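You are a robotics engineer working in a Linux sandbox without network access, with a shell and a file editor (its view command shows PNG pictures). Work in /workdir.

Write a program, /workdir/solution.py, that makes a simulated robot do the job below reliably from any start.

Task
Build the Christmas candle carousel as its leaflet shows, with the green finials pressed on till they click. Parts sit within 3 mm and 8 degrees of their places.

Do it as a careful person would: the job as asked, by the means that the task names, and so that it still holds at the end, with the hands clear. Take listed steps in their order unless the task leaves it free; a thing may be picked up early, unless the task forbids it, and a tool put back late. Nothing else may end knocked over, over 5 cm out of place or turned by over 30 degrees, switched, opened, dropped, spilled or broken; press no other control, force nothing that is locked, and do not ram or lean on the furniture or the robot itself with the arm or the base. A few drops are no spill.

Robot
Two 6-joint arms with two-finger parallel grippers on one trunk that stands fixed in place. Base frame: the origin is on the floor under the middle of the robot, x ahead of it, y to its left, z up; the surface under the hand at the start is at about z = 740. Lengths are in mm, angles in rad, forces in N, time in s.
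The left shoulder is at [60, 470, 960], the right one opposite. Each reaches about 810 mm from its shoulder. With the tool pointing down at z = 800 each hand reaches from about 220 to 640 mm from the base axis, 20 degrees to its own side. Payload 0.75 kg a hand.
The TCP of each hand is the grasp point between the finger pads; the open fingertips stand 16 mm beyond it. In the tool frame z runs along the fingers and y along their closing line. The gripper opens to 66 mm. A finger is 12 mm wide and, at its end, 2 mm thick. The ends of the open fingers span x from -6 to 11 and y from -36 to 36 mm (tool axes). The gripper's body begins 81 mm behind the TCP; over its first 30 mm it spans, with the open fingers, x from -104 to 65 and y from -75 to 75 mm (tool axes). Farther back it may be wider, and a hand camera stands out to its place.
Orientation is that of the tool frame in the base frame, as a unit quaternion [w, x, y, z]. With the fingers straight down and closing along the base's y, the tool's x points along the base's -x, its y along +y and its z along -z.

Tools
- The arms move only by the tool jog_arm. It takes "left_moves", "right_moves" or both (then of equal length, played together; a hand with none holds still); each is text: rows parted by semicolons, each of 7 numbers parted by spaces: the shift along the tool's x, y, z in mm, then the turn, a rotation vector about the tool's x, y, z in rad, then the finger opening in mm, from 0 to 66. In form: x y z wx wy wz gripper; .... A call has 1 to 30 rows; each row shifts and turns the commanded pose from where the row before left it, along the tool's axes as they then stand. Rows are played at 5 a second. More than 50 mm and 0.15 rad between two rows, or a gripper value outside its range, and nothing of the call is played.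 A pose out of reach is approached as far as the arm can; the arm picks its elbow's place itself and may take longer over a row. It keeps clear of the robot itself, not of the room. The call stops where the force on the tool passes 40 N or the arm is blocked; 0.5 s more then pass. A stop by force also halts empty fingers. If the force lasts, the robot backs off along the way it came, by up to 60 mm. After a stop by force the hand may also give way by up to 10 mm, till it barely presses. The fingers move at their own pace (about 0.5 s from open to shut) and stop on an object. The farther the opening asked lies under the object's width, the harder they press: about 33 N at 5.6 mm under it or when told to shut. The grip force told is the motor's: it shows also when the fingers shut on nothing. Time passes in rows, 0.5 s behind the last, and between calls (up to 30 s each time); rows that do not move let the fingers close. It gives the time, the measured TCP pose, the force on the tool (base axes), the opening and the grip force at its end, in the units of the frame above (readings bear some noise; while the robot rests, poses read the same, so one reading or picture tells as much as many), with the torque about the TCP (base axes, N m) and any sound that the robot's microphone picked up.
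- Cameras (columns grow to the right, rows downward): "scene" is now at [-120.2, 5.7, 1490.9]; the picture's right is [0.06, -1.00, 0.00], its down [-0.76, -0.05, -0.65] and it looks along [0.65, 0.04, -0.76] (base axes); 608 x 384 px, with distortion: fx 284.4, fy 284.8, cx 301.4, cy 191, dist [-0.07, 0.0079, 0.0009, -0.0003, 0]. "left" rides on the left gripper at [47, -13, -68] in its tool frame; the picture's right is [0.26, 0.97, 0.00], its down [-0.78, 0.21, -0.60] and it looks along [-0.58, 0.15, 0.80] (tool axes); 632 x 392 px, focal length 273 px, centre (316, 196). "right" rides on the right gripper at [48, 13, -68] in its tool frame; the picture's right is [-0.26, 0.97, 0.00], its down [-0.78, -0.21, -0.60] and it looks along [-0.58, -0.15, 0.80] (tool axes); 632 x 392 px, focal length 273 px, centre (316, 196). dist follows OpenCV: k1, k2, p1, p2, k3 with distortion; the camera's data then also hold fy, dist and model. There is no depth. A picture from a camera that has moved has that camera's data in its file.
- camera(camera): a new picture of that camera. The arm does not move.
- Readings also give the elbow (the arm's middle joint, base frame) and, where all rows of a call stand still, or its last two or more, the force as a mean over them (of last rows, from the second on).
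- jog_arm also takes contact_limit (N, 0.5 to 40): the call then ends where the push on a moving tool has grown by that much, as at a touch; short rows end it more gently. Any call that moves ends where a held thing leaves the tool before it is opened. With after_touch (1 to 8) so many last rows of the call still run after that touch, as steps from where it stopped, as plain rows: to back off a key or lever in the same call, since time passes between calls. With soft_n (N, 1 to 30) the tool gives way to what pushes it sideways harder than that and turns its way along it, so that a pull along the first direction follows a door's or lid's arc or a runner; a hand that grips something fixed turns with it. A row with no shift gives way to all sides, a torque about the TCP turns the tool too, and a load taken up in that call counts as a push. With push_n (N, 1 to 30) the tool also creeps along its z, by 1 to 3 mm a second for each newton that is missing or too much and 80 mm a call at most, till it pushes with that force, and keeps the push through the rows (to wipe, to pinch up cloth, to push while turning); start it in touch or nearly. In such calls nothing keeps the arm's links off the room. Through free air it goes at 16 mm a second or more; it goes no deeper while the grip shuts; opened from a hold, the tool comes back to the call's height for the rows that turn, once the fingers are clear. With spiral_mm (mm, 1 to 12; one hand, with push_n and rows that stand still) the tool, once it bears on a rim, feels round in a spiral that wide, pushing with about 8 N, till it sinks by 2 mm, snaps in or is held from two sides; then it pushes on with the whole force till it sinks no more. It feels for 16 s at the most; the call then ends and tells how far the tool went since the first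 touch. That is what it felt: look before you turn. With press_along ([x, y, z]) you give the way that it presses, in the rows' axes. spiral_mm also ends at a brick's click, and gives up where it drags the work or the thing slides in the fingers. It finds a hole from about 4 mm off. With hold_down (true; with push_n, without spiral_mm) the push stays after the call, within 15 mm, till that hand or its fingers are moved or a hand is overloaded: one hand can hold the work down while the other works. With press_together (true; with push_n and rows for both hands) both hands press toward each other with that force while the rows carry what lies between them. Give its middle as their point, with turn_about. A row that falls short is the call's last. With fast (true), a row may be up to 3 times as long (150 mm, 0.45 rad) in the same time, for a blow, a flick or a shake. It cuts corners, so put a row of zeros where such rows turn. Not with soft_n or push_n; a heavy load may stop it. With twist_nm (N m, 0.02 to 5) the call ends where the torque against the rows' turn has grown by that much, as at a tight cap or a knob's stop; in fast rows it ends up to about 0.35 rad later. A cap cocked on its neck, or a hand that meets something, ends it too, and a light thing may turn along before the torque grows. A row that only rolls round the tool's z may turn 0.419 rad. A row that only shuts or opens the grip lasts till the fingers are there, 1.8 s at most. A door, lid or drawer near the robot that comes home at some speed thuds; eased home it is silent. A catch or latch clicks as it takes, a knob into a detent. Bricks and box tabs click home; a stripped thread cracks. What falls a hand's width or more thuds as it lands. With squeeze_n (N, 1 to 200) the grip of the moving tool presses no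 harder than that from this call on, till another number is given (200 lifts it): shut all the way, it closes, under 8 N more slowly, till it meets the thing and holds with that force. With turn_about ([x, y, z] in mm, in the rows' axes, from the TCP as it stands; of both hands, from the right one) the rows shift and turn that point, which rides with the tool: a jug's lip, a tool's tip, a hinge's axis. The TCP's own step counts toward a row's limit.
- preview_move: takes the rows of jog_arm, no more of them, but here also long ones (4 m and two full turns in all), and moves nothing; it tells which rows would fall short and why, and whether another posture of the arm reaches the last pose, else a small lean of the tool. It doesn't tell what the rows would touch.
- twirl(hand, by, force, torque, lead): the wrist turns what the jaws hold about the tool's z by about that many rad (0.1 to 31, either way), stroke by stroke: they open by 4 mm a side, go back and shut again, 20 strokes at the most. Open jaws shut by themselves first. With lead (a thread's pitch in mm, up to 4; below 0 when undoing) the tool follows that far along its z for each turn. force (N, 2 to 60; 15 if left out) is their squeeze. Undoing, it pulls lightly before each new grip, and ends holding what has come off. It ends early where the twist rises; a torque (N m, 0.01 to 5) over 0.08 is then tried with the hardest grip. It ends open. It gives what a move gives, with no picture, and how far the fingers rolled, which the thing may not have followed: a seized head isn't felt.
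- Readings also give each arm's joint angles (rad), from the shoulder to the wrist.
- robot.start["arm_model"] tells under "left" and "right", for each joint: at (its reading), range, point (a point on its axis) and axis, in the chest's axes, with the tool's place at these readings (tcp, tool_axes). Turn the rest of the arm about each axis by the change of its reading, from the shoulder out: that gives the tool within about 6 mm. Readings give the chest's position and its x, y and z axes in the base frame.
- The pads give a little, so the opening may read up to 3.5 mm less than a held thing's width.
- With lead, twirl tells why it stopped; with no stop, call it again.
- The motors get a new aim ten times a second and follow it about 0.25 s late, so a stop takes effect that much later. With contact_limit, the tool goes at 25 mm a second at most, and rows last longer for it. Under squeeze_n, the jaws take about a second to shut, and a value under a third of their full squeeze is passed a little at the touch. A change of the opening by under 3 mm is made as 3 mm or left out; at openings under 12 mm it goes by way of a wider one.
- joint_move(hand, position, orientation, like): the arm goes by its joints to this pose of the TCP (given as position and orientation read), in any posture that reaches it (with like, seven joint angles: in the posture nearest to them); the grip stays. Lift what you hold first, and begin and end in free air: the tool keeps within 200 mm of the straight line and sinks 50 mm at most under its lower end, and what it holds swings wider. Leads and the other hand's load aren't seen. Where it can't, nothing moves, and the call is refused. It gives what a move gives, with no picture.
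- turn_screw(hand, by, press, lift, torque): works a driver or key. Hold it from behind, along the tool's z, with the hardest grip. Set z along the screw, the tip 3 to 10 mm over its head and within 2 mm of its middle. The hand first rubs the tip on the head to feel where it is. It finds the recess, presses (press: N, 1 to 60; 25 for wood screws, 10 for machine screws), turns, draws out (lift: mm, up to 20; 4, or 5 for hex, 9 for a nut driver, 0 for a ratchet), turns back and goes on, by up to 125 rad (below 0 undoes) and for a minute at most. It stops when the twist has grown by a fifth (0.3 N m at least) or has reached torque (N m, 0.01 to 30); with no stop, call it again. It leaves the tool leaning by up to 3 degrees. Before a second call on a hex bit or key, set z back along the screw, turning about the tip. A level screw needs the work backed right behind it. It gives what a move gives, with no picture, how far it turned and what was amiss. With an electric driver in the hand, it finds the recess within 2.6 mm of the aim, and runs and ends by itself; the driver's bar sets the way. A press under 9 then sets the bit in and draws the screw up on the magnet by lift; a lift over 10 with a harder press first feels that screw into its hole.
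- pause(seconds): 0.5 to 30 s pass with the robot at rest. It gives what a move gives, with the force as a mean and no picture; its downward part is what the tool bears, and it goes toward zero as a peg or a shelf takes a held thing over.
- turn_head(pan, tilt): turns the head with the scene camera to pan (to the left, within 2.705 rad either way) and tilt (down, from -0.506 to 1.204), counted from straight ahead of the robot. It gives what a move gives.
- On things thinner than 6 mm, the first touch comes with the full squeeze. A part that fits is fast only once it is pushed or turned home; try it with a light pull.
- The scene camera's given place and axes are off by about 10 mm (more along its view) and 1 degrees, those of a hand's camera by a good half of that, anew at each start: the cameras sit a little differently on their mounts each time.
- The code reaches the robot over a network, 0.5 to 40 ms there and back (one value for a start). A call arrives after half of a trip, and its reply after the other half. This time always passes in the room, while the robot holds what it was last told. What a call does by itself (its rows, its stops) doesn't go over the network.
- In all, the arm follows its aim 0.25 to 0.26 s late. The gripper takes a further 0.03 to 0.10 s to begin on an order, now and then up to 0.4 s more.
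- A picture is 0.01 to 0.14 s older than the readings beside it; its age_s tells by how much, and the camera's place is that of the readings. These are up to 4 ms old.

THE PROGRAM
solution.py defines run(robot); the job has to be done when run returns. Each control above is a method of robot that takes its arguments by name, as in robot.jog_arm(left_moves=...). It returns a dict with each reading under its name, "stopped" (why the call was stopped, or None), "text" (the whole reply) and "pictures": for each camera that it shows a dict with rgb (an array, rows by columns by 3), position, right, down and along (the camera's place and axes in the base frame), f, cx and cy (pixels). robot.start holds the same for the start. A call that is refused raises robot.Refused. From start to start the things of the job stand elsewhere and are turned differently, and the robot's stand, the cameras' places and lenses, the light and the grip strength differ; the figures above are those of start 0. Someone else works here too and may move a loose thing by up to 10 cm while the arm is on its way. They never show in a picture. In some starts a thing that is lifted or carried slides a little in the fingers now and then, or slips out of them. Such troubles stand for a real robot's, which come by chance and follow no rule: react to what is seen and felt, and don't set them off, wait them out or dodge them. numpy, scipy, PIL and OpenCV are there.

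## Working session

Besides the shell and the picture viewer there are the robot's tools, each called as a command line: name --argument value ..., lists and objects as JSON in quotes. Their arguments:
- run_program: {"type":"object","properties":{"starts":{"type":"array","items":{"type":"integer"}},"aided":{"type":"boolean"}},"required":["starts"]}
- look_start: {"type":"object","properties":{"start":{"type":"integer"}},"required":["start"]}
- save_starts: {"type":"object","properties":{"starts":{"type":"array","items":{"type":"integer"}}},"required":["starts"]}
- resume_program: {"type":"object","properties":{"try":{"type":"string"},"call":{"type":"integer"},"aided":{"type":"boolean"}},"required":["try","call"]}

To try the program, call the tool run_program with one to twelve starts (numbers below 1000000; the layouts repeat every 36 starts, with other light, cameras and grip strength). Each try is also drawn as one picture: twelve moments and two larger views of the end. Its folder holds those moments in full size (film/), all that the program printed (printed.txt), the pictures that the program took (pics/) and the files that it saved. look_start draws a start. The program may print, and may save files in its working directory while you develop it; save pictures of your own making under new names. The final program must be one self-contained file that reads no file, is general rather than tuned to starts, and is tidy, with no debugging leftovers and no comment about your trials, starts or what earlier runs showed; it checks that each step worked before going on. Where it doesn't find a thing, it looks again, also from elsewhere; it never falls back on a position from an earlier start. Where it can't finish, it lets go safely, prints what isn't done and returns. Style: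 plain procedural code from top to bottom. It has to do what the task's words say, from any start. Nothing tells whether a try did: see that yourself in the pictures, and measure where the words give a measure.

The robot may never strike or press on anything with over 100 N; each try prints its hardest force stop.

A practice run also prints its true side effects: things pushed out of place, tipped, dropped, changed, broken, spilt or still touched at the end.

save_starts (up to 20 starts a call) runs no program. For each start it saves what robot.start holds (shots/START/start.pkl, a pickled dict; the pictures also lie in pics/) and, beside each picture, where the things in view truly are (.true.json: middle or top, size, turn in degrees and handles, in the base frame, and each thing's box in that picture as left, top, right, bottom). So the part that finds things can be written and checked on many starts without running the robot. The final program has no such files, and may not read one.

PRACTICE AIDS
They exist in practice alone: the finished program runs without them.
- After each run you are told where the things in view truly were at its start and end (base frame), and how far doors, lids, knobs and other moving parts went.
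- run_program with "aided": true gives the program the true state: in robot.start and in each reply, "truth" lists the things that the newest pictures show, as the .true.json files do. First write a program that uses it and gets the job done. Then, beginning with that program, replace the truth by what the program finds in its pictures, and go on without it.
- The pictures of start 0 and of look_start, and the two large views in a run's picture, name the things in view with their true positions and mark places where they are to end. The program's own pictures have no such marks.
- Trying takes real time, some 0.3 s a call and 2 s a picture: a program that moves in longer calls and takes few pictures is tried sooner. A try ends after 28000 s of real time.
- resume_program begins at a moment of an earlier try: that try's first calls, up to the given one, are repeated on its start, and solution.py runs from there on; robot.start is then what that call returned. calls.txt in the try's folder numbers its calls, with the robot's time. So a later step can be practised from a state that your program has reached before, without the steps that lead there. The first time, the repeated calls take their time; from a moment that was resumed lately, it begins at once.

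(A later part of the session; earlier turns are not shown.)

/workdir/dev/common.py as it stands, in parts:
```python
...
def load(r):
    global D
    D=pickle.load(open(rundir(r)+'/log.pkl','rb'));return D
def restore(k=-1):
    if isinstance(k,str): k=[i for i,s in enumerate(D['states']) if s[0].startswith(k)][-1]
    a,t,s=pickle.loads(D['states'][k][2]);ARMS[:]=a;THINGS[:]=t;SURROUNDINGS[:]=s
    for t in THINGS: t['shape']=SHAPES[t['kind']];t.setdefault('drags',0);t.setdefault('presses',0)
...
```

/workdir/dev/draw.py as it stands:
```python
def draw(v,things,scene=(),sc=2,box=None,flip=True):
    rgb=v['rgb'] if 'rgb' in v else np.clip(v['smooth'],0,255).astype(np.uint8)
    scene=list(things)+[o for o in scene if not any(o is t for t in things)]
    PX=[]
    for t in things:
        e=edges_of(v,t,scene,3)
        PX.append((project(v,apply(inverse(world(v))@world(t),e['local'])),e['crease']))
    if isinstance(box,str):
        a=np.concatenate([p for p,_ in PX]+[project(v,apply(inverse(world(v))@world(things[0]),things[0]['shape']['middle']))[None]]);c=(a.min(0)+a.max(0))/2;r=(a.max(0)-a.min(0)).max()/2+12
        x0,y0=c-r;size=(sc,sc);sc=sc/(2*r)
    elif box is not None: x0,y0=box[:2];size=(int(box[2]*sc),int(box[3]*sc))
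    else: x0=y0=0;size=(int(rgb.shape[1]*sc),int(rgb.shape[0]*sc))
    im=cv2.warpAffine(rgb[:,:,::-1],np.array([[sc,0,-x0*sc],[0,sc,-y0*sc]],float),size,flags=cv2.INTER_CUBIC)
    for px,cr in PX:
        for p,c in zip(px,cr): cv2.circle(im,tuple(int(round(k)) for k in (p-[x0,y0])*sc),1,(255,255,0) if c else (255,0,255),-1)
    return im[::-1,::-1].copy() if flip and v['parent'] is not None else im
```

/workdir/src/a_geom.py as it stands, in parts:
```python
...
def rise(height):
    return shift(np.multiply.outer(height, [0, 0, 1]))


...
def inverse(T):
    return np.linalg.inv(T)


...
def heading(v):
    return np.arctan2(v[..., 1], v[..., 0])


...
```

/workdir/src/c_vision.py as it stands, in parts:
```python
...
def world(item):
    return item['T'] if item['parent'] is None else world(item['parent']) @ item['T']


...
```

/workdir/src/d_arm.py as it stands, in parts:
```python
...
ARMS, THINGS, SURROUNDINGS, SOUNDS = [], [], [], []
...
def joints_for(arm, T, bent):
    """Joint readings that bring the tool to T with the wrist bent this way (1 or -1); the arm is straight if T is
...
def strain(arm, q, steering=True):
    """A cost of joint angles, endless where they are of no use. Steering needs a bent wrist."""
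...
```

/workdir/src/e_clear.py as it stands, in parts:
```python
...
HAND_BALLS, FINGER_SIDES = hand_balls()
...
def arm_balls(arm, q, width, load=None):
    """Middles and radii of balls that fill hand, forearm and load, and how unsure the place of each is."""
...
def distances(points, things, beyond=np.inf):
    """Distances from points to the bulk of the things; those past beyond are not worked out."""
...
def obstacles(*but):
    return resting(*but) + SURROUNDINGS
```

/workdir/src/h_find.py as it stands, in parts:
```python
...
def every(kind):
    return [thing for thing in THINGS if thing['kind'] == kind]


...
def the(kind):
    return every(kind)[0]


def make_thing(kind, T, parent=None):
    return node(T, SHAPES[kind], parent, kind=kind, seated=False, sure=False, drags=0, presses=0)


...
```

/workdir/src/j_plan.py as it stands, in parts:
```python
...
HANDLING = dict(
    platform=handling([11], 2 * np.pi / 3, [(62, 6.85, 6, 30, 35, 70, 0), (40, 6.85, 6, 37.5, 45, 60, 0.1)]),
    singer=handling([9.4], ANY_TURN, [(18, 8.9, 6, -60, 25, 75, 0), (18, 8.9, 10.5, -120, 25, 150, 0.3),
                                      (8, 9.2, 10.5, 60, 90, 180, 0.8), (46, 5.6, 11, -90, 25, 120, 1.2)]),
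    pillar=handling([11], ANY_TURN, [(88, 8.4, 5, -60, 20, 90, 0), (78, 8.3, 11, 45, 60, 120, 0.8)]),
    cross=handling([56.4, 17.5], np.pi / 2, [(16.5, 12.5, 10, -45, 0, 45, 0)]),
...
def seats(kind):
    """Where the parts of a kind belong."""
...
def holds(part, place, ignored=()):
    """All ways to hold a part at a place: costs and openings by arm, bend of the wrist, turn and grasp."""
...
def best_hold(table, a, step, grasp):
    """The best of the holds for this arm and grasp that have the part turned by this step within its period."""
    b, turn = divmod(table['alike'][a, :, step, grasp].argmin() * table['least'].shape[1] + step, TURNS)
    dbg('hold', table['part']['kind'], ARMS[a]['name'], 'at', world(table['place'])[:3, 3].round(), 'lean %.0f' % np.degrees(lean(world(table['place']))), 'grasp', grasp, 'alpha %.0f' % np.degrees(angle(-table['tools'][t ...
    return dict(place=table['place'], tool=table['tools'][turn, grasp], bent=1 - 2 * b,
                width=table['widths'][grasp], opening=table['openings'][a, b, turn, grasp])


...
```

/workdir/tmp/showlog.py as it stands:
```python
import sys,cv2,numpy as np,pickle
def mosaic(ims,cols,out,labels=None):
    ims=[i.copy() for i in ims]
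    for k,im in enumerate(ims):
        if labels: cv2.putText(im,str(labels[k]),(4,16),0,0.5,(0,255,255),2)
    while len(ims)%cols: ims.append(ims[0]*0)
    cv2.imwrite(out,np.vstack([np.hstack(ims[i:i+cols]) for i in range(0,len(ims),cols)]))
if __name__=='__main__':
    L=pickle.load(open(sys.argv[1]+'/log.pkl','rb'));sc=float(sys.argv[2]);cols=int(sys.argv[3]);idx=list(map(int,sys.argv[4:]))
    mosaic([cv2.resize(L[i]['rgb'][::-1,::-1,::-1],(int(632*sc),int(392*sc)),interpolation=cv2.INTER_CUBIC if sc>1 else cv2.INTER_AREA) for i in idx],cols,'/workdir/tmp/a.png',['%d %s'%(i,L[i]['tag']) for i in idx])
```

```bash
cd /workdir && X="settle\|measure\|approach\|inspect\|SAVE\|gripped\|down\|REFUSED" ./lg 26_121 "c17[0-9] " | sed -n '1,22p' | cut -c1-150; echo ...;  X="settle\|approach\|inspect\|SAVE\|down\|REFUSED\|route" ./lg 26_121 "c8[45][0-9] " | cut -c1-150 | head -70
```

```text
[c175 v42] track platform [(0.9), (0.9)] [586.95 -251.83 802.97] by [0.25 0.21 -0.74]
[c175 v42] examine platform [586.95 -251.83 802.97] 0.12 0.90 moved [0.28 0.17 -0.74]
[c175 v42] plan platform total [0.25] direct [0.25] pick [0.14] seat [0.08 0.1]
[c175 v42] hold platform right at [587. -252. 763.] lean 0 grasp 0 alpha 30 bent 1 open 29.70 cost 0.14
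[c175 v42] hold platform right at [501. -50. 779.] lean 0 grasp 0 alpha 30 bent 1 open 29.70 cost 0.11
[c190 v44] TROUBLE the right arm was stopped on its way
[c190 v44] get clear right [57.69 42.73 50.68 28.4]
[c199 v46] track base [(0.92), (0.92)] [500.75 -50.11 757.09] by [-0.02 0.06 -0.27]
[c208 v48] track platform [(0.07), (0.05)] [533.5 -100.32 815.97] by [0. 0. 0.]
[c208 v48] examine platform [533.5 -100.32 815.97] 4.16 0 moved [0. 0. 0.]
[c208 v48] spot platform [593. -152. 800.] 26.00 0.82
[c216 v50] track platform [(0.89), (0.89)] [593.08 -151.78 799.75] by [0.22 0.22 -0.25]
[c216 v50] examine platform [593.07 -151.78 799.75] 26.37 0.89 moved [0.32 0.12 -0.31]
[c216 v50] plan platform total [0.28] direct [0.28] pick [0.09] seat [0.08 0.17]
[c216 v50] hold platform right at [576. -147. 764.] lean 26 grasp 1 alpha 38 bent 1 open 29.70 cost 0.09
[c216 v50] hold platform right at [501. -50. 778.] lean 0 grasp 1 alpha 37 bent 1 open 29.70 cost 0.19
[c249 v60] RESULT platform True 0.81 [0.04 0.36 -0.04 0. 0. -0.]
[c258 v62] track singer [(0.83), (0.84)] [498.13 184.57 770.3] by [-0.13 -0.36 0.13]
[c258 v62] examine singer [498.1 184.6 770.31] 0.29 0.84 moved [-0.07 -0.3 0.14]
[c266 v64] track singer [(0.83), (0.84)] [453.16 90.78 770.3] by [0.42 -0.88 -1.23]
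[c266 v64] examine singer [453.24 90.8 770.19] 0.45 0.86 moved [0.41 -0.87 -1.33]
[c274 v66] track singer [(0.86), (0.85)] [490.23 141.54 770.12] by [0.12 -0.31 -0.17]
...
[c840 v222] measure candle 0 0.88 base 0.86 shift [-0.29 -0.76 -0.06 -0.02 0.01 0.] off [0.22 -0.65 4.99 -0.02 0. 0.] F [6. 3. 4.6]
[c845 v224] measure candle 0 0.94 base 0.88 shift [0.32 -0.24 0.19 -0. -0. -0.] off [0.32 -0.24 0.19 -0. -0. -0.] F [-2.2 -1. -7.3]
[c845 v224] RESULT candle True 0.91 [0.32 -0.24 0.19 -0. -0. -0.]
[c845 v224] plan candle total [3.47 3.32 3.26] direct [3.47 3.32 3.26] pick [0.08 0.08 0.08] seat [2.25 inf]
[c845 v224] hold candle left at [559. 270. 745.] lean 0 grasp 17 alpha 68 bent -1 open 30.00 cost 1.01
[c845 v224] hold candle left at [581. -11. 759.] lean 0 grasp 17 alpha 68 bent 1 open 19.00 cost 2.25
[c860 v226] gripped 12.60 14 [58.15 -0.03 30.11]
[c861 v226] TROUBLE there is no free way for the left arm
[c862 v226] hold candle left at [463. 31. 759.] lean 0 grasp 0 alpha 68 bent -1 open 30.00 cost 0.39
[c868 v228] measure candle 1 0.96 base 0.90 shift [-1.1 -0.88 0.53 0. 0.04 0.] off [-3.51 -0.3 27.15 0.01 0.04 -0.] F [-8.7 9.5 4.4]
[c871 v230] measure candle 0 0.97 base 0.89 shift [0.02 0.02 -0.03 0. -0. -0.] off [0.14 -0.2 18.09 0. -0. 0.] F [0.2 -1.5 5.2]
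[c874 v232] measure candle 0 0.98 base 0.90 shift [-0.03 0.1 0.01 0. -0. 0.] off [-0.4 0.38 5.45 0. 0. -0.] F [-7.6 6.1 7.6]
[c879 v234] measure candle 0 0.96 base 0.92 shift [-0.24 0.26 -0.75 -0. -0.01 -0.] off [-0.24 0.26 -0.75 -0. -0.01 -0.] F [9.4 -10.1 -9.6]
[c879 v234] RESULT candle True 0.89 [-0.24 0.26 -0.75 -0. -0.01 -0.]
[c889 v236] track base [(0.9), (0.9)] [500.78 -49.75 756.49] by [-0.42 -0.57 -0.4]
[c889 v236] plan candle total [4.63 4.07 3.93] direct [4.63 4.07 3.93] pick [0.08 0.08 0.08] seat [2.95 inf]
[c889 v236] hold candle left at [462. 31. 758.] lean 1 grasp 0 alpha 60 bent 1 open 30.00 cost 0.98
[c889 v236] hold candle left at [581. -11. 759.] lean 0 grasp 0 alpha 60 bent 1 open 19.00 cost 2.95
[c901 v238] gripped 12.60 14 [-48.88 0.95 36.67]
[c902 v238] TROUBLE there is no free way for the left arm
[c903 v238] hold candle left at [462. 31. 759.] lean 0 grasp 0 alpha 60 bent 1 open 30.00 cost 0.28
[c909 v240] measure candle 1 0.87 base 0.74 shift [1.38 0.49 0.77 0.01 0. -0.] off [-0.62 -0.12 27.19 0. 0.01 -0.] F [-15.4 7.8 2.6]
[c912 v242] measure candle 0 0.84 base 0.73 shift [-0.19 -0.47 -0.2 -0. 0. 0.] off [0.12 -1.24 18.55 -0.01 0.01 -0.] F [2.9 -1. 4.6]
[c915 v244] measure candle 0 0.78 base 0.75 shift [-0.98 -0.09 0.31 -0.01 0.01 0.] off [1.68 -0.32 11.29 -0.01 0. -0.] F [-12.3 7.3 9.7]
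[c919 v246] measure candle 0 0.82 base 0.74 shift [0.37 0.13 0. 0. -0. -0.] off [1.06 0.91 20.82 0. -0.01 -0.] F [18. -8.2 -8.3]
[c922 v248] measure candle 0 0.81 base 0.75 shift [0.37 0.09 0.22 -0. -0.01 -0.] off [0.23 0.65 4.53 -0. -0. -0.] F [-15.5 8.1 5.4]
[c927 v250] measure candle 0 0.80 base 0.86 shift [-0.45 -0.1 -0.29 0. -0. 0.] off [-0.45 -0.1 -0.29 0. -0. 0.] F [15.7 -8.8 -7.9]
[c927 v250] RESULT candle True 0.73 [-0.45 -0.1 -0.29 0. -0. 0.]
[c939 v252] track base [(0.9), (0.9)] [500.89 -49.57 756.59] by [0.26 -0.08 0.05]
[c939 v252] plan candle total [5.2 4.79 4.76] direct [5.2 4.79 4.76] pick [0.08 0.08 0.08] seat [3.9 inf]
[c939 v252] hold candle left at [462. 31. 759.] lean 0 grasp 16 alpha 60 bent 1 open 30.00 cost 0.66
[c939 v252] hold candle left at [581. -11. 759.] lean 0 grasp 16 alpha 60 bent 1 open 19.00 cost 4.11
[c950 v254] gripped 12.60 14 [51.86 -0.52 36.66]
[c951 v254] TROUBLE there is no free way for the left arm
[c952 v254] hold candle left at [463. 31. 759.] lean 0 grasp 0 alpha 60 bent 1 open 30.00 cost 0.32
[c958 v256] measure candle 1 0.85 base 0.86 shift [-1.41 2.68 1.59 0.02 0.01 0.] off [-2.47 2.53 28.82 0.02 0.02 0.] F [-13. 7.6 4.7]
[c961 v258] measure candle 0 0.82 base 0.87 shift [0.09 -0.18 -0.11 0. 0. -0.] off [0.26 0.09 18.69 0. 0. -0.] F [-7.9 5.1 4.6]
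[c964 v260] measure candle 0 0.79 base 0.88 shift [0.17 -0.27 0.07 0. -0. -0.] off [-0.54 -0.06 4.8 -0. -0. -0.] F [-10.4 5.5 5.3]
[c969 v262] measure candle 1 0.70 base 0.88 shift [-0.62 0.44 2.14 0.02 0.01 0.] off [-0.62 0.44 2.14 0.02 0.01 -0.] F [18.1 -10.5 -8.2]
[c969 v262] RESULT candle True 0.68 [-0.62 0.44 2.14 0.02 0.01 -0.]
[c980 v264] track base [(0.89), (0.89)] [500.42 -49.5 756.82] by [-0.1 -0.12 0.2]
[c980 v264] plan candle total [6.37 5.82 5.61] direct [6.37 5.82 5.61] pick [0.08 0.08 0.08] seat [4.69 inf]
[c980 v264] hold candle left at [461. 31. 761.] lean 1 grasp 0 alpha 60 bent 1 open 30.00 cost 0.92
[c980 v264] hold candle left at [580. -11. 759.] lean 0 grasp 0 alpha 60 bent 1 open 19.00 cost 4.69
[c992 v266] gripped 12.60 14 [-47.11 -0.14 36.3]
[c993 v266] TROUBLE there is no free way for the left arm
[c994 v266] hold candle left at [462. 31. 759.] lean 0 grasp 0 alpha 60 bent 1 open 30.00 cost 0.29
[c1000 v268] measure candle 1 0.79 base 0.76 shift [0.66 -0.81 -1.4 0.01 0. -0.] off [0.28 -0.79 27.37 0.01 0.01 -0.] F [-8.8 6.3 4.6]
[c1003 v270] measure candle 0 0.82 base 0.75 shift [-0.34 -0.17 -0.16 -0. 0. 0.] off [0.07 -0.37 19.4 0. 0. -0.] F [4.2 -2.6 3.8]
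[c1006 v272] measure candle 0 0.79 base 0.75 shift [-0.19 0.22 0.12 0. 0. 0.] off [1.16 0.4 10.78 -0. -0. -0.] F [-6.6 4.8 9.6]
[c1010 v274] measure candle 0 0.86 base 0.75 shift [0.65 0.36 -0.03 0.01 -0.01 -0.] off [2. 0.28 21.59 0. -0.02 0.] F [16.5 -9.5 -8.8]
[c1013 v276] measure candle 0 0.85 base 0.75 shift [0.79 0.74 0.06 0.01 -0.01 -0.] off [1.06 1.33 4.44 0.01 -0.01 -0.] F [-15.7 8.1 5.7]
[c1018 v278] measure candle 0 0.77 base 0.85 shift [-0.41 -0.1 -0.4 0. 0. -0.] off [-0.41 -0.1 -0.4 0. 0. 0.] F [15.3 -9.1 -8.]
[c1018 v278] RESULT candle True 0.75 [-0.41 -0.1 -0.4 0. 0. 0.]
[c1030 v280] track base [(0.9), (0.9)] [500.6 -49.42 756.58] by [0.37 -0.04 -0.25]
[c1030 v280] plan candle total [6.66 6.26 6.08] direct [6.66 6.26 6.08] pick [0.08 0.08 0.08] seat [4.85 inf]
[c1030 v280] hold candle left at [461. 31. 758.] lean 0 grasp 24 alpha 68 bent -1 open 30.00 cost 1.23
[c1030 v280] hold candle left at [581. -11. 759.] lean 0 grasp 24 alpha 68 bent 1 open 19.00 cost 4.85
[c1043 v282] gripped 12.60 14 [45.95 -0.44 30.77]
[c1044 v282] TROUBLE there is no free way for the left arm
[c1045 v282] hold candle left at [462. 31. 759.] lean 0 grasp 0 alpha 67 bent -1 open 30.00 cost 0.36
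[c1050 v284] measure candle 0 0.97 base 0.86 shift [0.14 -0.37 0.3 -0. 0.01 -0.] off [-0.94 0.26 27.4 0. 0.01 -0.] F [-7.6 7.9 6.]
[c1053 v286] measure candle 0 0.99 base 0.87 shift [0.18 -0.04 0.14 -0. -0. 0.] off [-2.33 1.26 16.15 -0. 0.01 0.] F [-6.6 9.4 6.8]
[c1056 v288] measure candle 0 0.97 base 0.88 shift [0.17 -0.03 0. -0. -0. 0.] off [-2.35 0.21 16.5 -0. 0.01 -0.] F [-8.4 8.6 7.6]
[c1059 v290] measure candle 0 0.96 base 0.88 shift [-0.21 0.05 -0. 0. 0. 0.] off [-0.66 0.03 4.75 -0. 0. -0.] F [-6.2 5.8 7.1]
[c1064 v292] measure candle 0 0.97 base 0.87 shift [-0.35 0.03 -0.53 -0. -0.01 0.] off [-0.35 0.03 -0.53 -0. -0.01 0.] F [8.5 -11.1 -9.7]
[c1064 v292] RESULT candle True 0.88 [-0.35 0.03 -0.53 -0. -0.01 0.]
[c1074 v294] track base [(0.89), (0.89)] [500.38 -49.47 756.62] by [0.25 -0.41 0.02]
[c1074 v294] plan candle total [7.47 7. 6.84] direct [7.47 7. 6.84] pick [0.08 0.08 0.08] seat [5.87 inf]
[c1074 v294] hold candle left at [461. 31. 758.] lean 1 grasp 0 alpha 60 bent 1 open 30.00 cost 0.97
```

```bash
cd /workdir/dev && export OMP_NUM_THREADS=1 && cat > t_far2.py <<'E'
from common import *
import common
def why(a,q,w,things,load=None):
    m,r,d=arm_balls(a,q,w,load);out=[]
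    for t in things:
        g=(distances(m,[t])-r)/d;i=g.argmin()
        if g[i]<4: out.append('%s@%s ball%d(%s) %.1f'%(t.get('kind'),world(t)[:2,3].round(),i,HAND_BALLS[i,:3].round() if i<len(HAND_BALLS) else 'arm/load',g[i]))
    return out
if __name__=='__main__':
  for r in sys.argv[1:]:
    D=load(r);c=int([l for l in D['log'] if 'plan candle' in l][1 if r=='26_121' else 0].split()[0][2:]);k=[i for i,s in enumerate(D['states']) if s[1]<=c][-1];restore(k)
    seat=max(seats('candle'),key=lambda s:world(s)[0,3]);part=[p for p in every('candle') if not p['seated']][0]
    print(r,'base',the('base')['T'][:2,3],np.degrees(heading(the('base')['T'][:3,0])),'leaflet',the('leaflet')['T'][:3,3]-the('base')['T'][:3,3],len(SURROUNDINGS))
    tb=holds(part,seat);print(tb['least'][0,0].round(1))
    g=tb['least'][0,0].argmin();h=best_hold(tb,0,0,g);a=ARMS[0];print(h['tool'][:3].round(2),h['opening'])
    for nm,T in (('at',h['tool']),('back',h['tool']@rise(-45)),('up',rise(28)@h['tool'])):
        q=joints_for(a,T,h['bent']);print(nm,q,strain(a,q),why(a,q,h['opening'],obstacles(part)))
E
python3 t_far2.py 26_121 26_123 26_116
```

```text
26_121 base [500.52 -49.35] 25.549500944846613 leaflet [218.08  19.63  -0.16] 7
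[3.4 inf inf inf inf inf inf inf inf inf inf inf inf inf inf inf 3.1 2.7 3.  inf inf inf inf 3.2 2.8 inf inf inf inf inf inf inf]
[[ -0.07   0.98   0.17 579.64]
 [  0.38   0.18  -0.91  -4.71]
 [ -0.92   0.    -0.38 821.65]] 19.0
at [-0.54  1.14  0.89 -1.44  0.79  1.86] 0.7155543366957764 ['pillar@[525.  20.] ball54([  2. -13. -35.]) 3.2']
back [-0.48  0.99  1.13 -1.51  0.83  1.99] 0.3463235648732992 []
up [-0.54  1.08  0.91 -1.4   0.79  1.8 ] 0.5189566654834392 ['pillar@[525.  20.] ball54([  2. -13. -35.]) 3.3', 'cross@[501. -48.] ball52([ -9. -13. -35.]) 1.9']
26_123 base [506.02 -44.02] 23.007988659276922 leaflet [236.17 -43.48  -0.39] 7
[inf inf inf inf inf inf inf inf inf inf inf inf inf inf inf inf inf inf inf inf inf inf inf inf inf inf inf inf inf inf inf inf]
[[ -0.46  -0.39  -0.8  595.49]
 [ -0.2    0.92  -0.34  -6.01]
 [  0.87  -0.    -0.5  818.06]] inf
at [-0.54  1.43  0.19 -0.88  2.12 -1.14] inf []
back [-0.5   1.4   0.19 -0.88  2.17 -1.14] inf []
up [-0.54  1.39  0.19 -0.9   2.14 -1.17] inf []
26_116 base [495.17  12.39] 22.1290950809534 leaflet [201.21  20.61  -0.66] 7
[1.9 1.8 inf inf inf inf inf inf inf inf inf inf inf inf inf 1.7 1.5 1.7 2.4 inf inf inf 2.1 2.  2.1 inf inf inf inf inf inf inf]
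[[  0.     1.    -0.01 577.62]
 [  0.5   -0.01  -0.87  51.69]
 [ -0.87   0.    -0.5  822.59]] 23.0
at [-0.44  1.1   0.88 -1.22  0.98  1.74] 0.5278869939186216 []
back [-0.37  0.99  1.02 -1.22  1.02  1.8 ] 0.24671915101766087 []
up [-0.44  1.04  0.89 -1.19  1.    1.69] 0.3549680133245243 ['cross@[495.  13.] ball52([ -9. -13. -35.]) 3.5']/workdir/src/e_clear.py:41: RuntimeWarning: invalid value encountered in multiply
  hand = apply(tool, local[:, :3]) + np.multiply.outer(width, sides / 2)[..., None] * tool[..., None, :3, 1]
/workdir/src/e_clear.py:54: RuntimeWarning: invalid value encountered in subtract
  near = np.nonzero(squares - flat @ (2 * middle) + middle @ middle < (nearest + float(shape['reach'])) ** 2)[0]
/workdir/src/e_clear.py:54: RuntimeWarning: invalid value encountered in matmul
  near = np.nonzero(squares - flat @ (2 * middle) + middle @ middle < (nearest + float(shape['reach'])) ** 2)[0]
```

View /workdir/runs/026_start121/film.png

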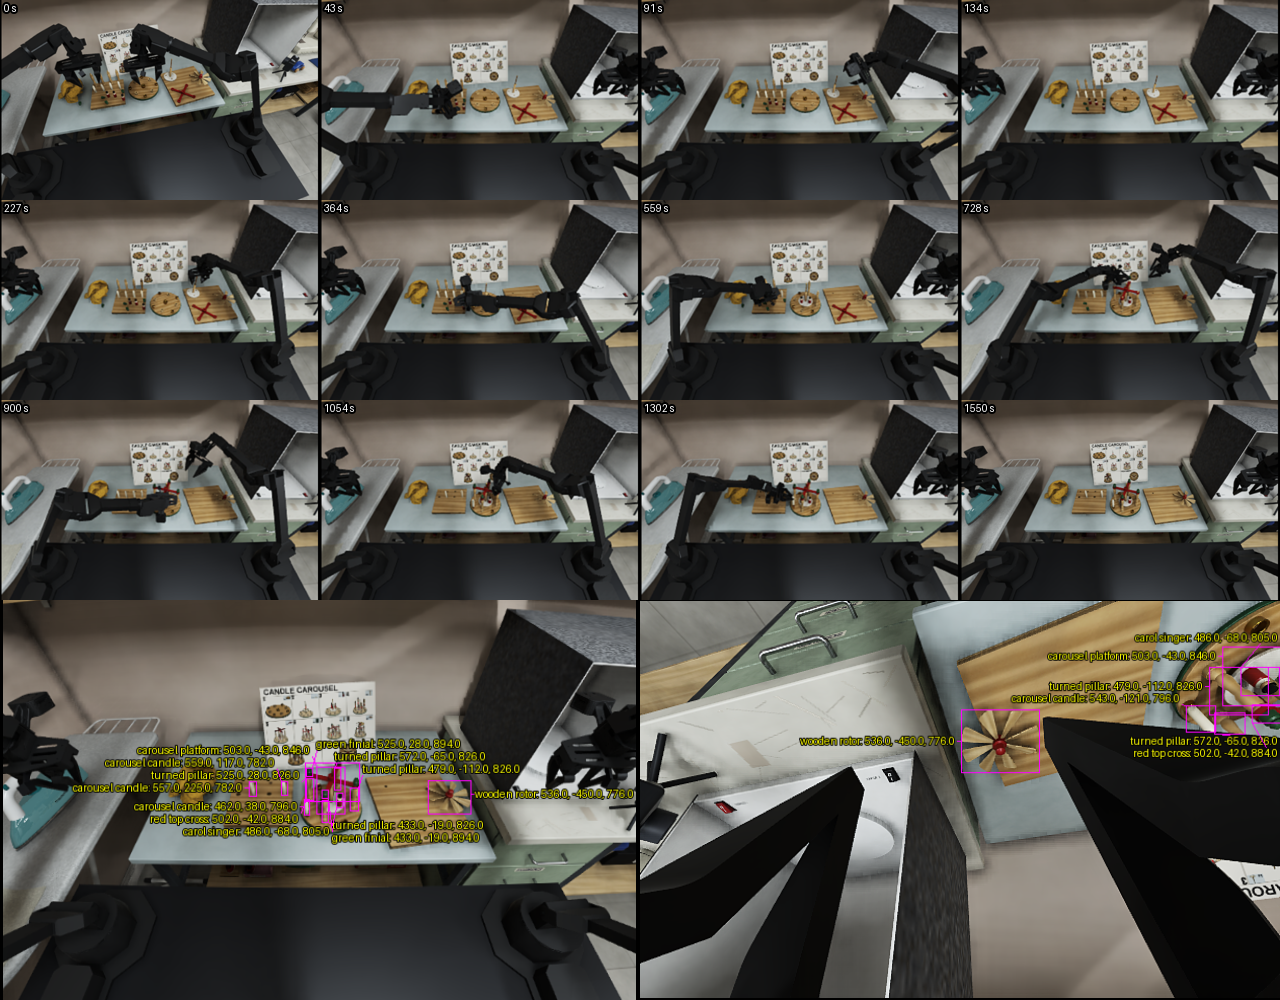

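```bash
cd /workdir/dev && export OMP_NUM_THREADS=1 && ../lg 26_121 | grep "route room" | awk '{print $1,$5,$6,$7,$8}' | uniq | head -12 | tr '\n' ';'; echo; ../lg 26_123 | grep "plan candle\|hold candle\|route" | sed -n 1,12p | cut -c1-150;  cat ../runs/026*/log.txt | grep "base off" | awk '{printf "%s ", $0} /xxx/' | sed 's/\[c[0-9]* v[0-9]*\] base off//g;s/  */ /g' | cut -c1-1500; python3 - <<'E'
from t_far2 import *
st=pickle.load(open('/workdir/shots/0/start.pkl','rb'));print([(j['range']) for j in st['arm_model']['left']['joints']] if 'joints' in st['arm_model']['left'] else st['arm_model']['left'])
D=load('26_121');k=[i for i,s in enumerate(D['states']) if s[1]>=902][0];restore(k);a=ARMS[0];part=a['held']
seat=max(seats('candle'),key=lambda s:world(s)[0,3]);a['held']=None;tb=holds(part,seat);a['held']=part
h=best_hold(tb,0,0,0);q=joints_for(a,rise(28)@h['tool'],h['bent']);print(h['tool'][:3],q,why(a,q,a['width'],obstacles(),part),why(a,q,19,obstacles()));print(part['T'],inverse(HANDLING['candle']['grasps'][0]))
E
```

```text
[c20 left 0.96 [8.12 9.8];[c288 right 0.54 [9.8 4.62];[c542 left 0.76 [6.48 9.8];[c861 left 0.30 [6.32 0.5];[c902 left 0.30 [9.8 0.5];[c951 left 0.30 [9.8 0.5];[c993 left 0.30 [9.8 0.5];[c1044 left 0.30 [9.8 0.5];[c1088 left 0.30 [9.8 0.5];[c1177 left 0.30 [9.8 0.5];[c1216 left 0.30 [9.8 0.5];[c1258 left 0.30 [9.8 0.5];
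[c265 v67] route room right 0.70 [9.8 9.8]
[c375 v101] route room right 0.81 [9.8 8.71]
[c388 v107] route room right 0.80 [8.6 9.8]
[c391 v107] route room left 0.88 [9.8 5.79]
[c405 v109] route room left 0.92 [9.3 7.27]
[c580 v165] route room left 0.97 [5.46 9.8]
[c681 v191] route room right 0.44 [9.8 2.83]
[c818 v221] plan candle total [2.39 2.41 2.42 2.48] direct [inf inf inf inf] pick [0.1 0.09 0.1 0.1] seat [inf 0.16]
[c818 v221] hold candle left at [510. 105. 744.] lean 0 grasp 13 alpha 37 bent 1 open 30.00 cost 0.34
[c818 v221] hold candle left at [424. -79. 759.] lean 0 grasp 13 alpha 37 bent 1 open 30.00 cost 0.30
[c847 v231] plan candle total [0.25 inf inf inf] direct [0.25 inf inf inf] pick [0.09 0.09 0.1 0.1] seat [inf 0.16]
[c847 v231] hold candle right at [424. -79. 759.] lean 0 grasp 11 alpha 22 bent 1 open 30.00 cost 0.09
 [ 32.89 -14.64 0. 0. -0. -0.42] [-4.56 1.14 -0.13 0. -0. -0.07] [ 32.89 -14.64 0. -0. 0. -0.41] [-6.78 0.59 -0.22 -0. -0. -0.09] [ 0.39 0.83 0.14 -0. 0. 0. ] [ 32.89 -14.64 -0. -0. -0. -0.41] [ 2.03 -0.26 -0.11 -0. -0. 0.02] [31.91 16.66 0. 0. 0. -0.41] [-0.36 -3.24 -0.21 -0. -0. -0.04] [ 32.89 -14.64 -0. -0. 0. -0.42] [-0.9 1.91 0.28 0. -0. -0.03] [34.71 -9.56 -0. -0. -0. -0.42] [ 1.82 -0.42 0.26 -0. -0. 0.02] [34.71 -9.56 0. 0. 0. -0.42] [-6.33 1.71 -0.52 -0. 0. -0.1 ] [-1.93 0.8 -0.1 -0. 0. 0.02] [34.71 -9.55 -0. 0. 0. -0.42] [ 2.31 0.31 -0.12 -0. -0. 0.01] [ 32.92 -14.57 0. -0. -0. -0.42] [-7.6 0.82 -0.18 -0. -0. -0.09] [-2.82 0.35 -0.18 0. -0. 0.01] [34.83 -9.11 0. 0. -0. -0.42] [ 4.04 1.56 0.36 -0. 0. 0.04] [31.91 16.66 -0. 0. -0. -0.42] [-9.13 1.74 -0.08 -0. -0. -0.11] [-0.07 1.54 -0.25 -0. -0. -0. ] [ 32.95 -14.49 -0. -0. -0. -0.42] [ 1.45 0.17 0.15 -0. 0. -0.01] 
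{'at': [0.2227, -0.43406, 0.0, 1.99404, -0.00175, 1.58895, 0.22218], 'range': [[-3.05433, 3.05433], [-1.81514, 1.22173], [0.0, 0.0], [0.03491, 3.10669], [-3.05433, 3.05433], [-1.8326, 2.19911], [-3.05433, 3.05433]], 'point': [[60.0, 470.0, -48.1], [60.0, 470.0, 0.0], [60.0, 470.0, 0.0], [-10.3, 485.9, 297.2], [184.7, 441.8, 299.4], [282.2, 419.7, 300.5], [281.5, 420.0, 195.7]], 'axis': [[0.0, 0.0, -1.0], [0.2208, 0.9753, 0.0], [0.0, 0.0, 0.0], [0.2208, 0.9753, 0.0], [-0.9753, 0.2208, -0.0108], [0.2208, 0.9753, 0.0018], [0.0068, -0.0034, 1.0]], 'slides': [False, False, False, False, False, False, False], 'tcp': [280.9, 420.4, 100.7], 'tool_axes': [[-1.0, -0.0003, 0.006], [-0.0003, 1.0, 0.0034], [-0.006, 0.0034, -1.0]]}
[[ -0.45  -0.43  -0.78 588.49]
 [ -0.22   0.9   -0.37  -7.68]
 [  0.87  -0.    -0.5  817.47]] [-0.53  1.39  0.2  -0.93  2.09 -1.2 ] [] []
[[  0.19  -0.46   0.87 -48.88]
 [ -0.92  -0.38  -0.     0.95]
 [  0.33  -0.8   -0.5   36.67]
 [  0.     0.     0.     1.  ]] [[ -0.5    0.     0.87 -46.86]
 [  0.     1.     0.     0.  ]
 [ -0.87  -0.    -0.5   36.5 ]
 [  0.     0.     0.     1.  ]]
```

```bash
cd /workdir/dev && export OMP_NUM_THREADS=1 && python3 - <<'E'
from t_far2 import *
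D=load('26_121');print([s[:2] for s in D['states'] if 840<s[1]<960])
for k in [i for i,s in enumerate(D['states']) if 840<s[1]<960]:
    restore(k);a=ARMS[0];seat=max(seats('candle'),key=lambda s:world(s)[0,3])
    part=make_thing('candle',None);tb=holds(part,seat);print(D['states'][k][:2],tb['least'][0,0][[0,16,17]],world(seat)[:3,3])
    h=best_hold(tb,0,0,17)
    if a['held'] is not None:
        q=joints_for(a,rise(28)@h['tool'],h['bent']);print(q,why(a,q,a['width'],obstacles(),a['held']),why(a,q,19,obstacles()))
E
```

```text
[('s16', 845), ('s17', 861), ('s18', 902), ('s19', 951)]
('s16', 845) [inf inf inf] [581.36 -11.36 759.32]
('s17', 861) [inf inf inf] [581.36 -11.36 759.32]
[-1.01  1.42  0.2   1.21  1.48 -1.55] ['pillar@[432. -25.] ball78([  -6.    0. -120.]) -4.5', 'pillar@[525.  20.] ball50([ 12. -10. -23.]) -6.1', 'platform@[501. -50.] ball64([-16. -62. -85.]) -7.0', 'singer@[488. -22.] ball82([ 57.   0. -82.]) 0.2', 'finial@[431. -25.] ball79([  -6.    0. -145.]) -9.2', 'finial@[525.  20.] ball52([ -9. -13. -35.]) -2.9', 'cross@[500. -49.] ball52([ -9. -13. -35.]) -8.2'] ['pillar@[432. -25.] ball78([  -6.    0. -120.]) -4.5', 'pillar@[525.  20.] ball50([ 12. -10. -23.]) -3.8', 'platform@[501. -50.] ball64([-16. -62. -85.]) -7.0', 'singer@[488. -22.] ball82([ 57.   0. -82.]) 0.2', 'finial@[431. -25.] ball79([  -6.    0. -145.]) -9.2', 'finial@[525.  20.] ball52([ -9. -13. -35.]) -1.4', 'cross@[500. -49.] ball72([ 14. -41. -85.]) -8.0']
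('s18', 902) [inf inf inf] [581.04 -11.27 758.65]
[-1.01  1.42  0.2   1.21  1.48 -1.55] ['pillar@[431. -26.] ball78([  -6.    0. -120.]) -4.4', 'pillar@[525.  20.] ball50([ 12. -10. -23.]) -6.2', 'platform@[501. -50.] ball64([-16. -62. -85.]) -6.9', 'singer@[488. -22.] ball82([ 57.   0. -82.]) 0.3', 'finial@[431. -26.] ball79([  -6.    0. -145.]) -9.2', 'finial@[525.  20.] ball52([ -9. -13. -35.]) -2.8', 'cross@[501. -49.] ball52([ -9. -13. -35.]) -8.6'] ['pillar@[431. -26.] ball78([  -6.    0. -120.]) -4.4', 'pillar@[525.  20.] ball50([ 12. -10. -23.]) -3.9', 'platform@[501. -50.] ball64([-16. -62. -85.]) -6.9', 'singer@[488. -22.] ball82([ 57.   0. -82.]) 0.3', 'finial@[431. -26.] ball79([  -6.    0. -145.]) -9.2', 'finial@[525.  20.] ball52([ -9. -13. -35.]) -1.4', 'cross@[501. -49.] ball71([ 14. -62. -85.]) -8.0']
('s19', 951) [inf inf inf] [581.19 -11.2  758.85]
[-1.01  1.42  0.2   1.21  1.48 -1.55] ['pillar@[432. -25.] ball78([  -6.    0. -120.]) -4.5', 'pillar@[525.  19.] ball50([ 12. -10. -23.]) -6.3', 'platform@[501. -50.] ball64([-16. -62. -85.]) -7.0', 'singer@[488. -22.] ball82([ 57.   0. -82.]) 0.3', 'finial@[432. -25.] ball79([  -6.    0. -145.]) -9.2', 'finial@[525.  20.] ball52([ -9. -13. -35.]) -3.0', 'cross@[501. -50.] ball52([ -9. -13. -35.]) -8.6'] ['pillar@[432. -25.] ball78([  -6.    0. -120.]) -4.5', 'pillar@[525.  19.] ball50([ 12. -10. -23.]) -3.9', 'platform@[501. -50.] ball64([-16. -62. -85.]) -7.0', 'singer@[488. -22.] ball82([ 57.   0. -82.]) 0.3', 'finial@[432. -25.] ball79([  -6.    0. -145.]) -9.2', 'finial@[525.  20.] ball52([ -9. -13. -35.]) -1.5', 'cross@[501. -50.] ball71([ 14. -62. -85.]) -8.0']
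```

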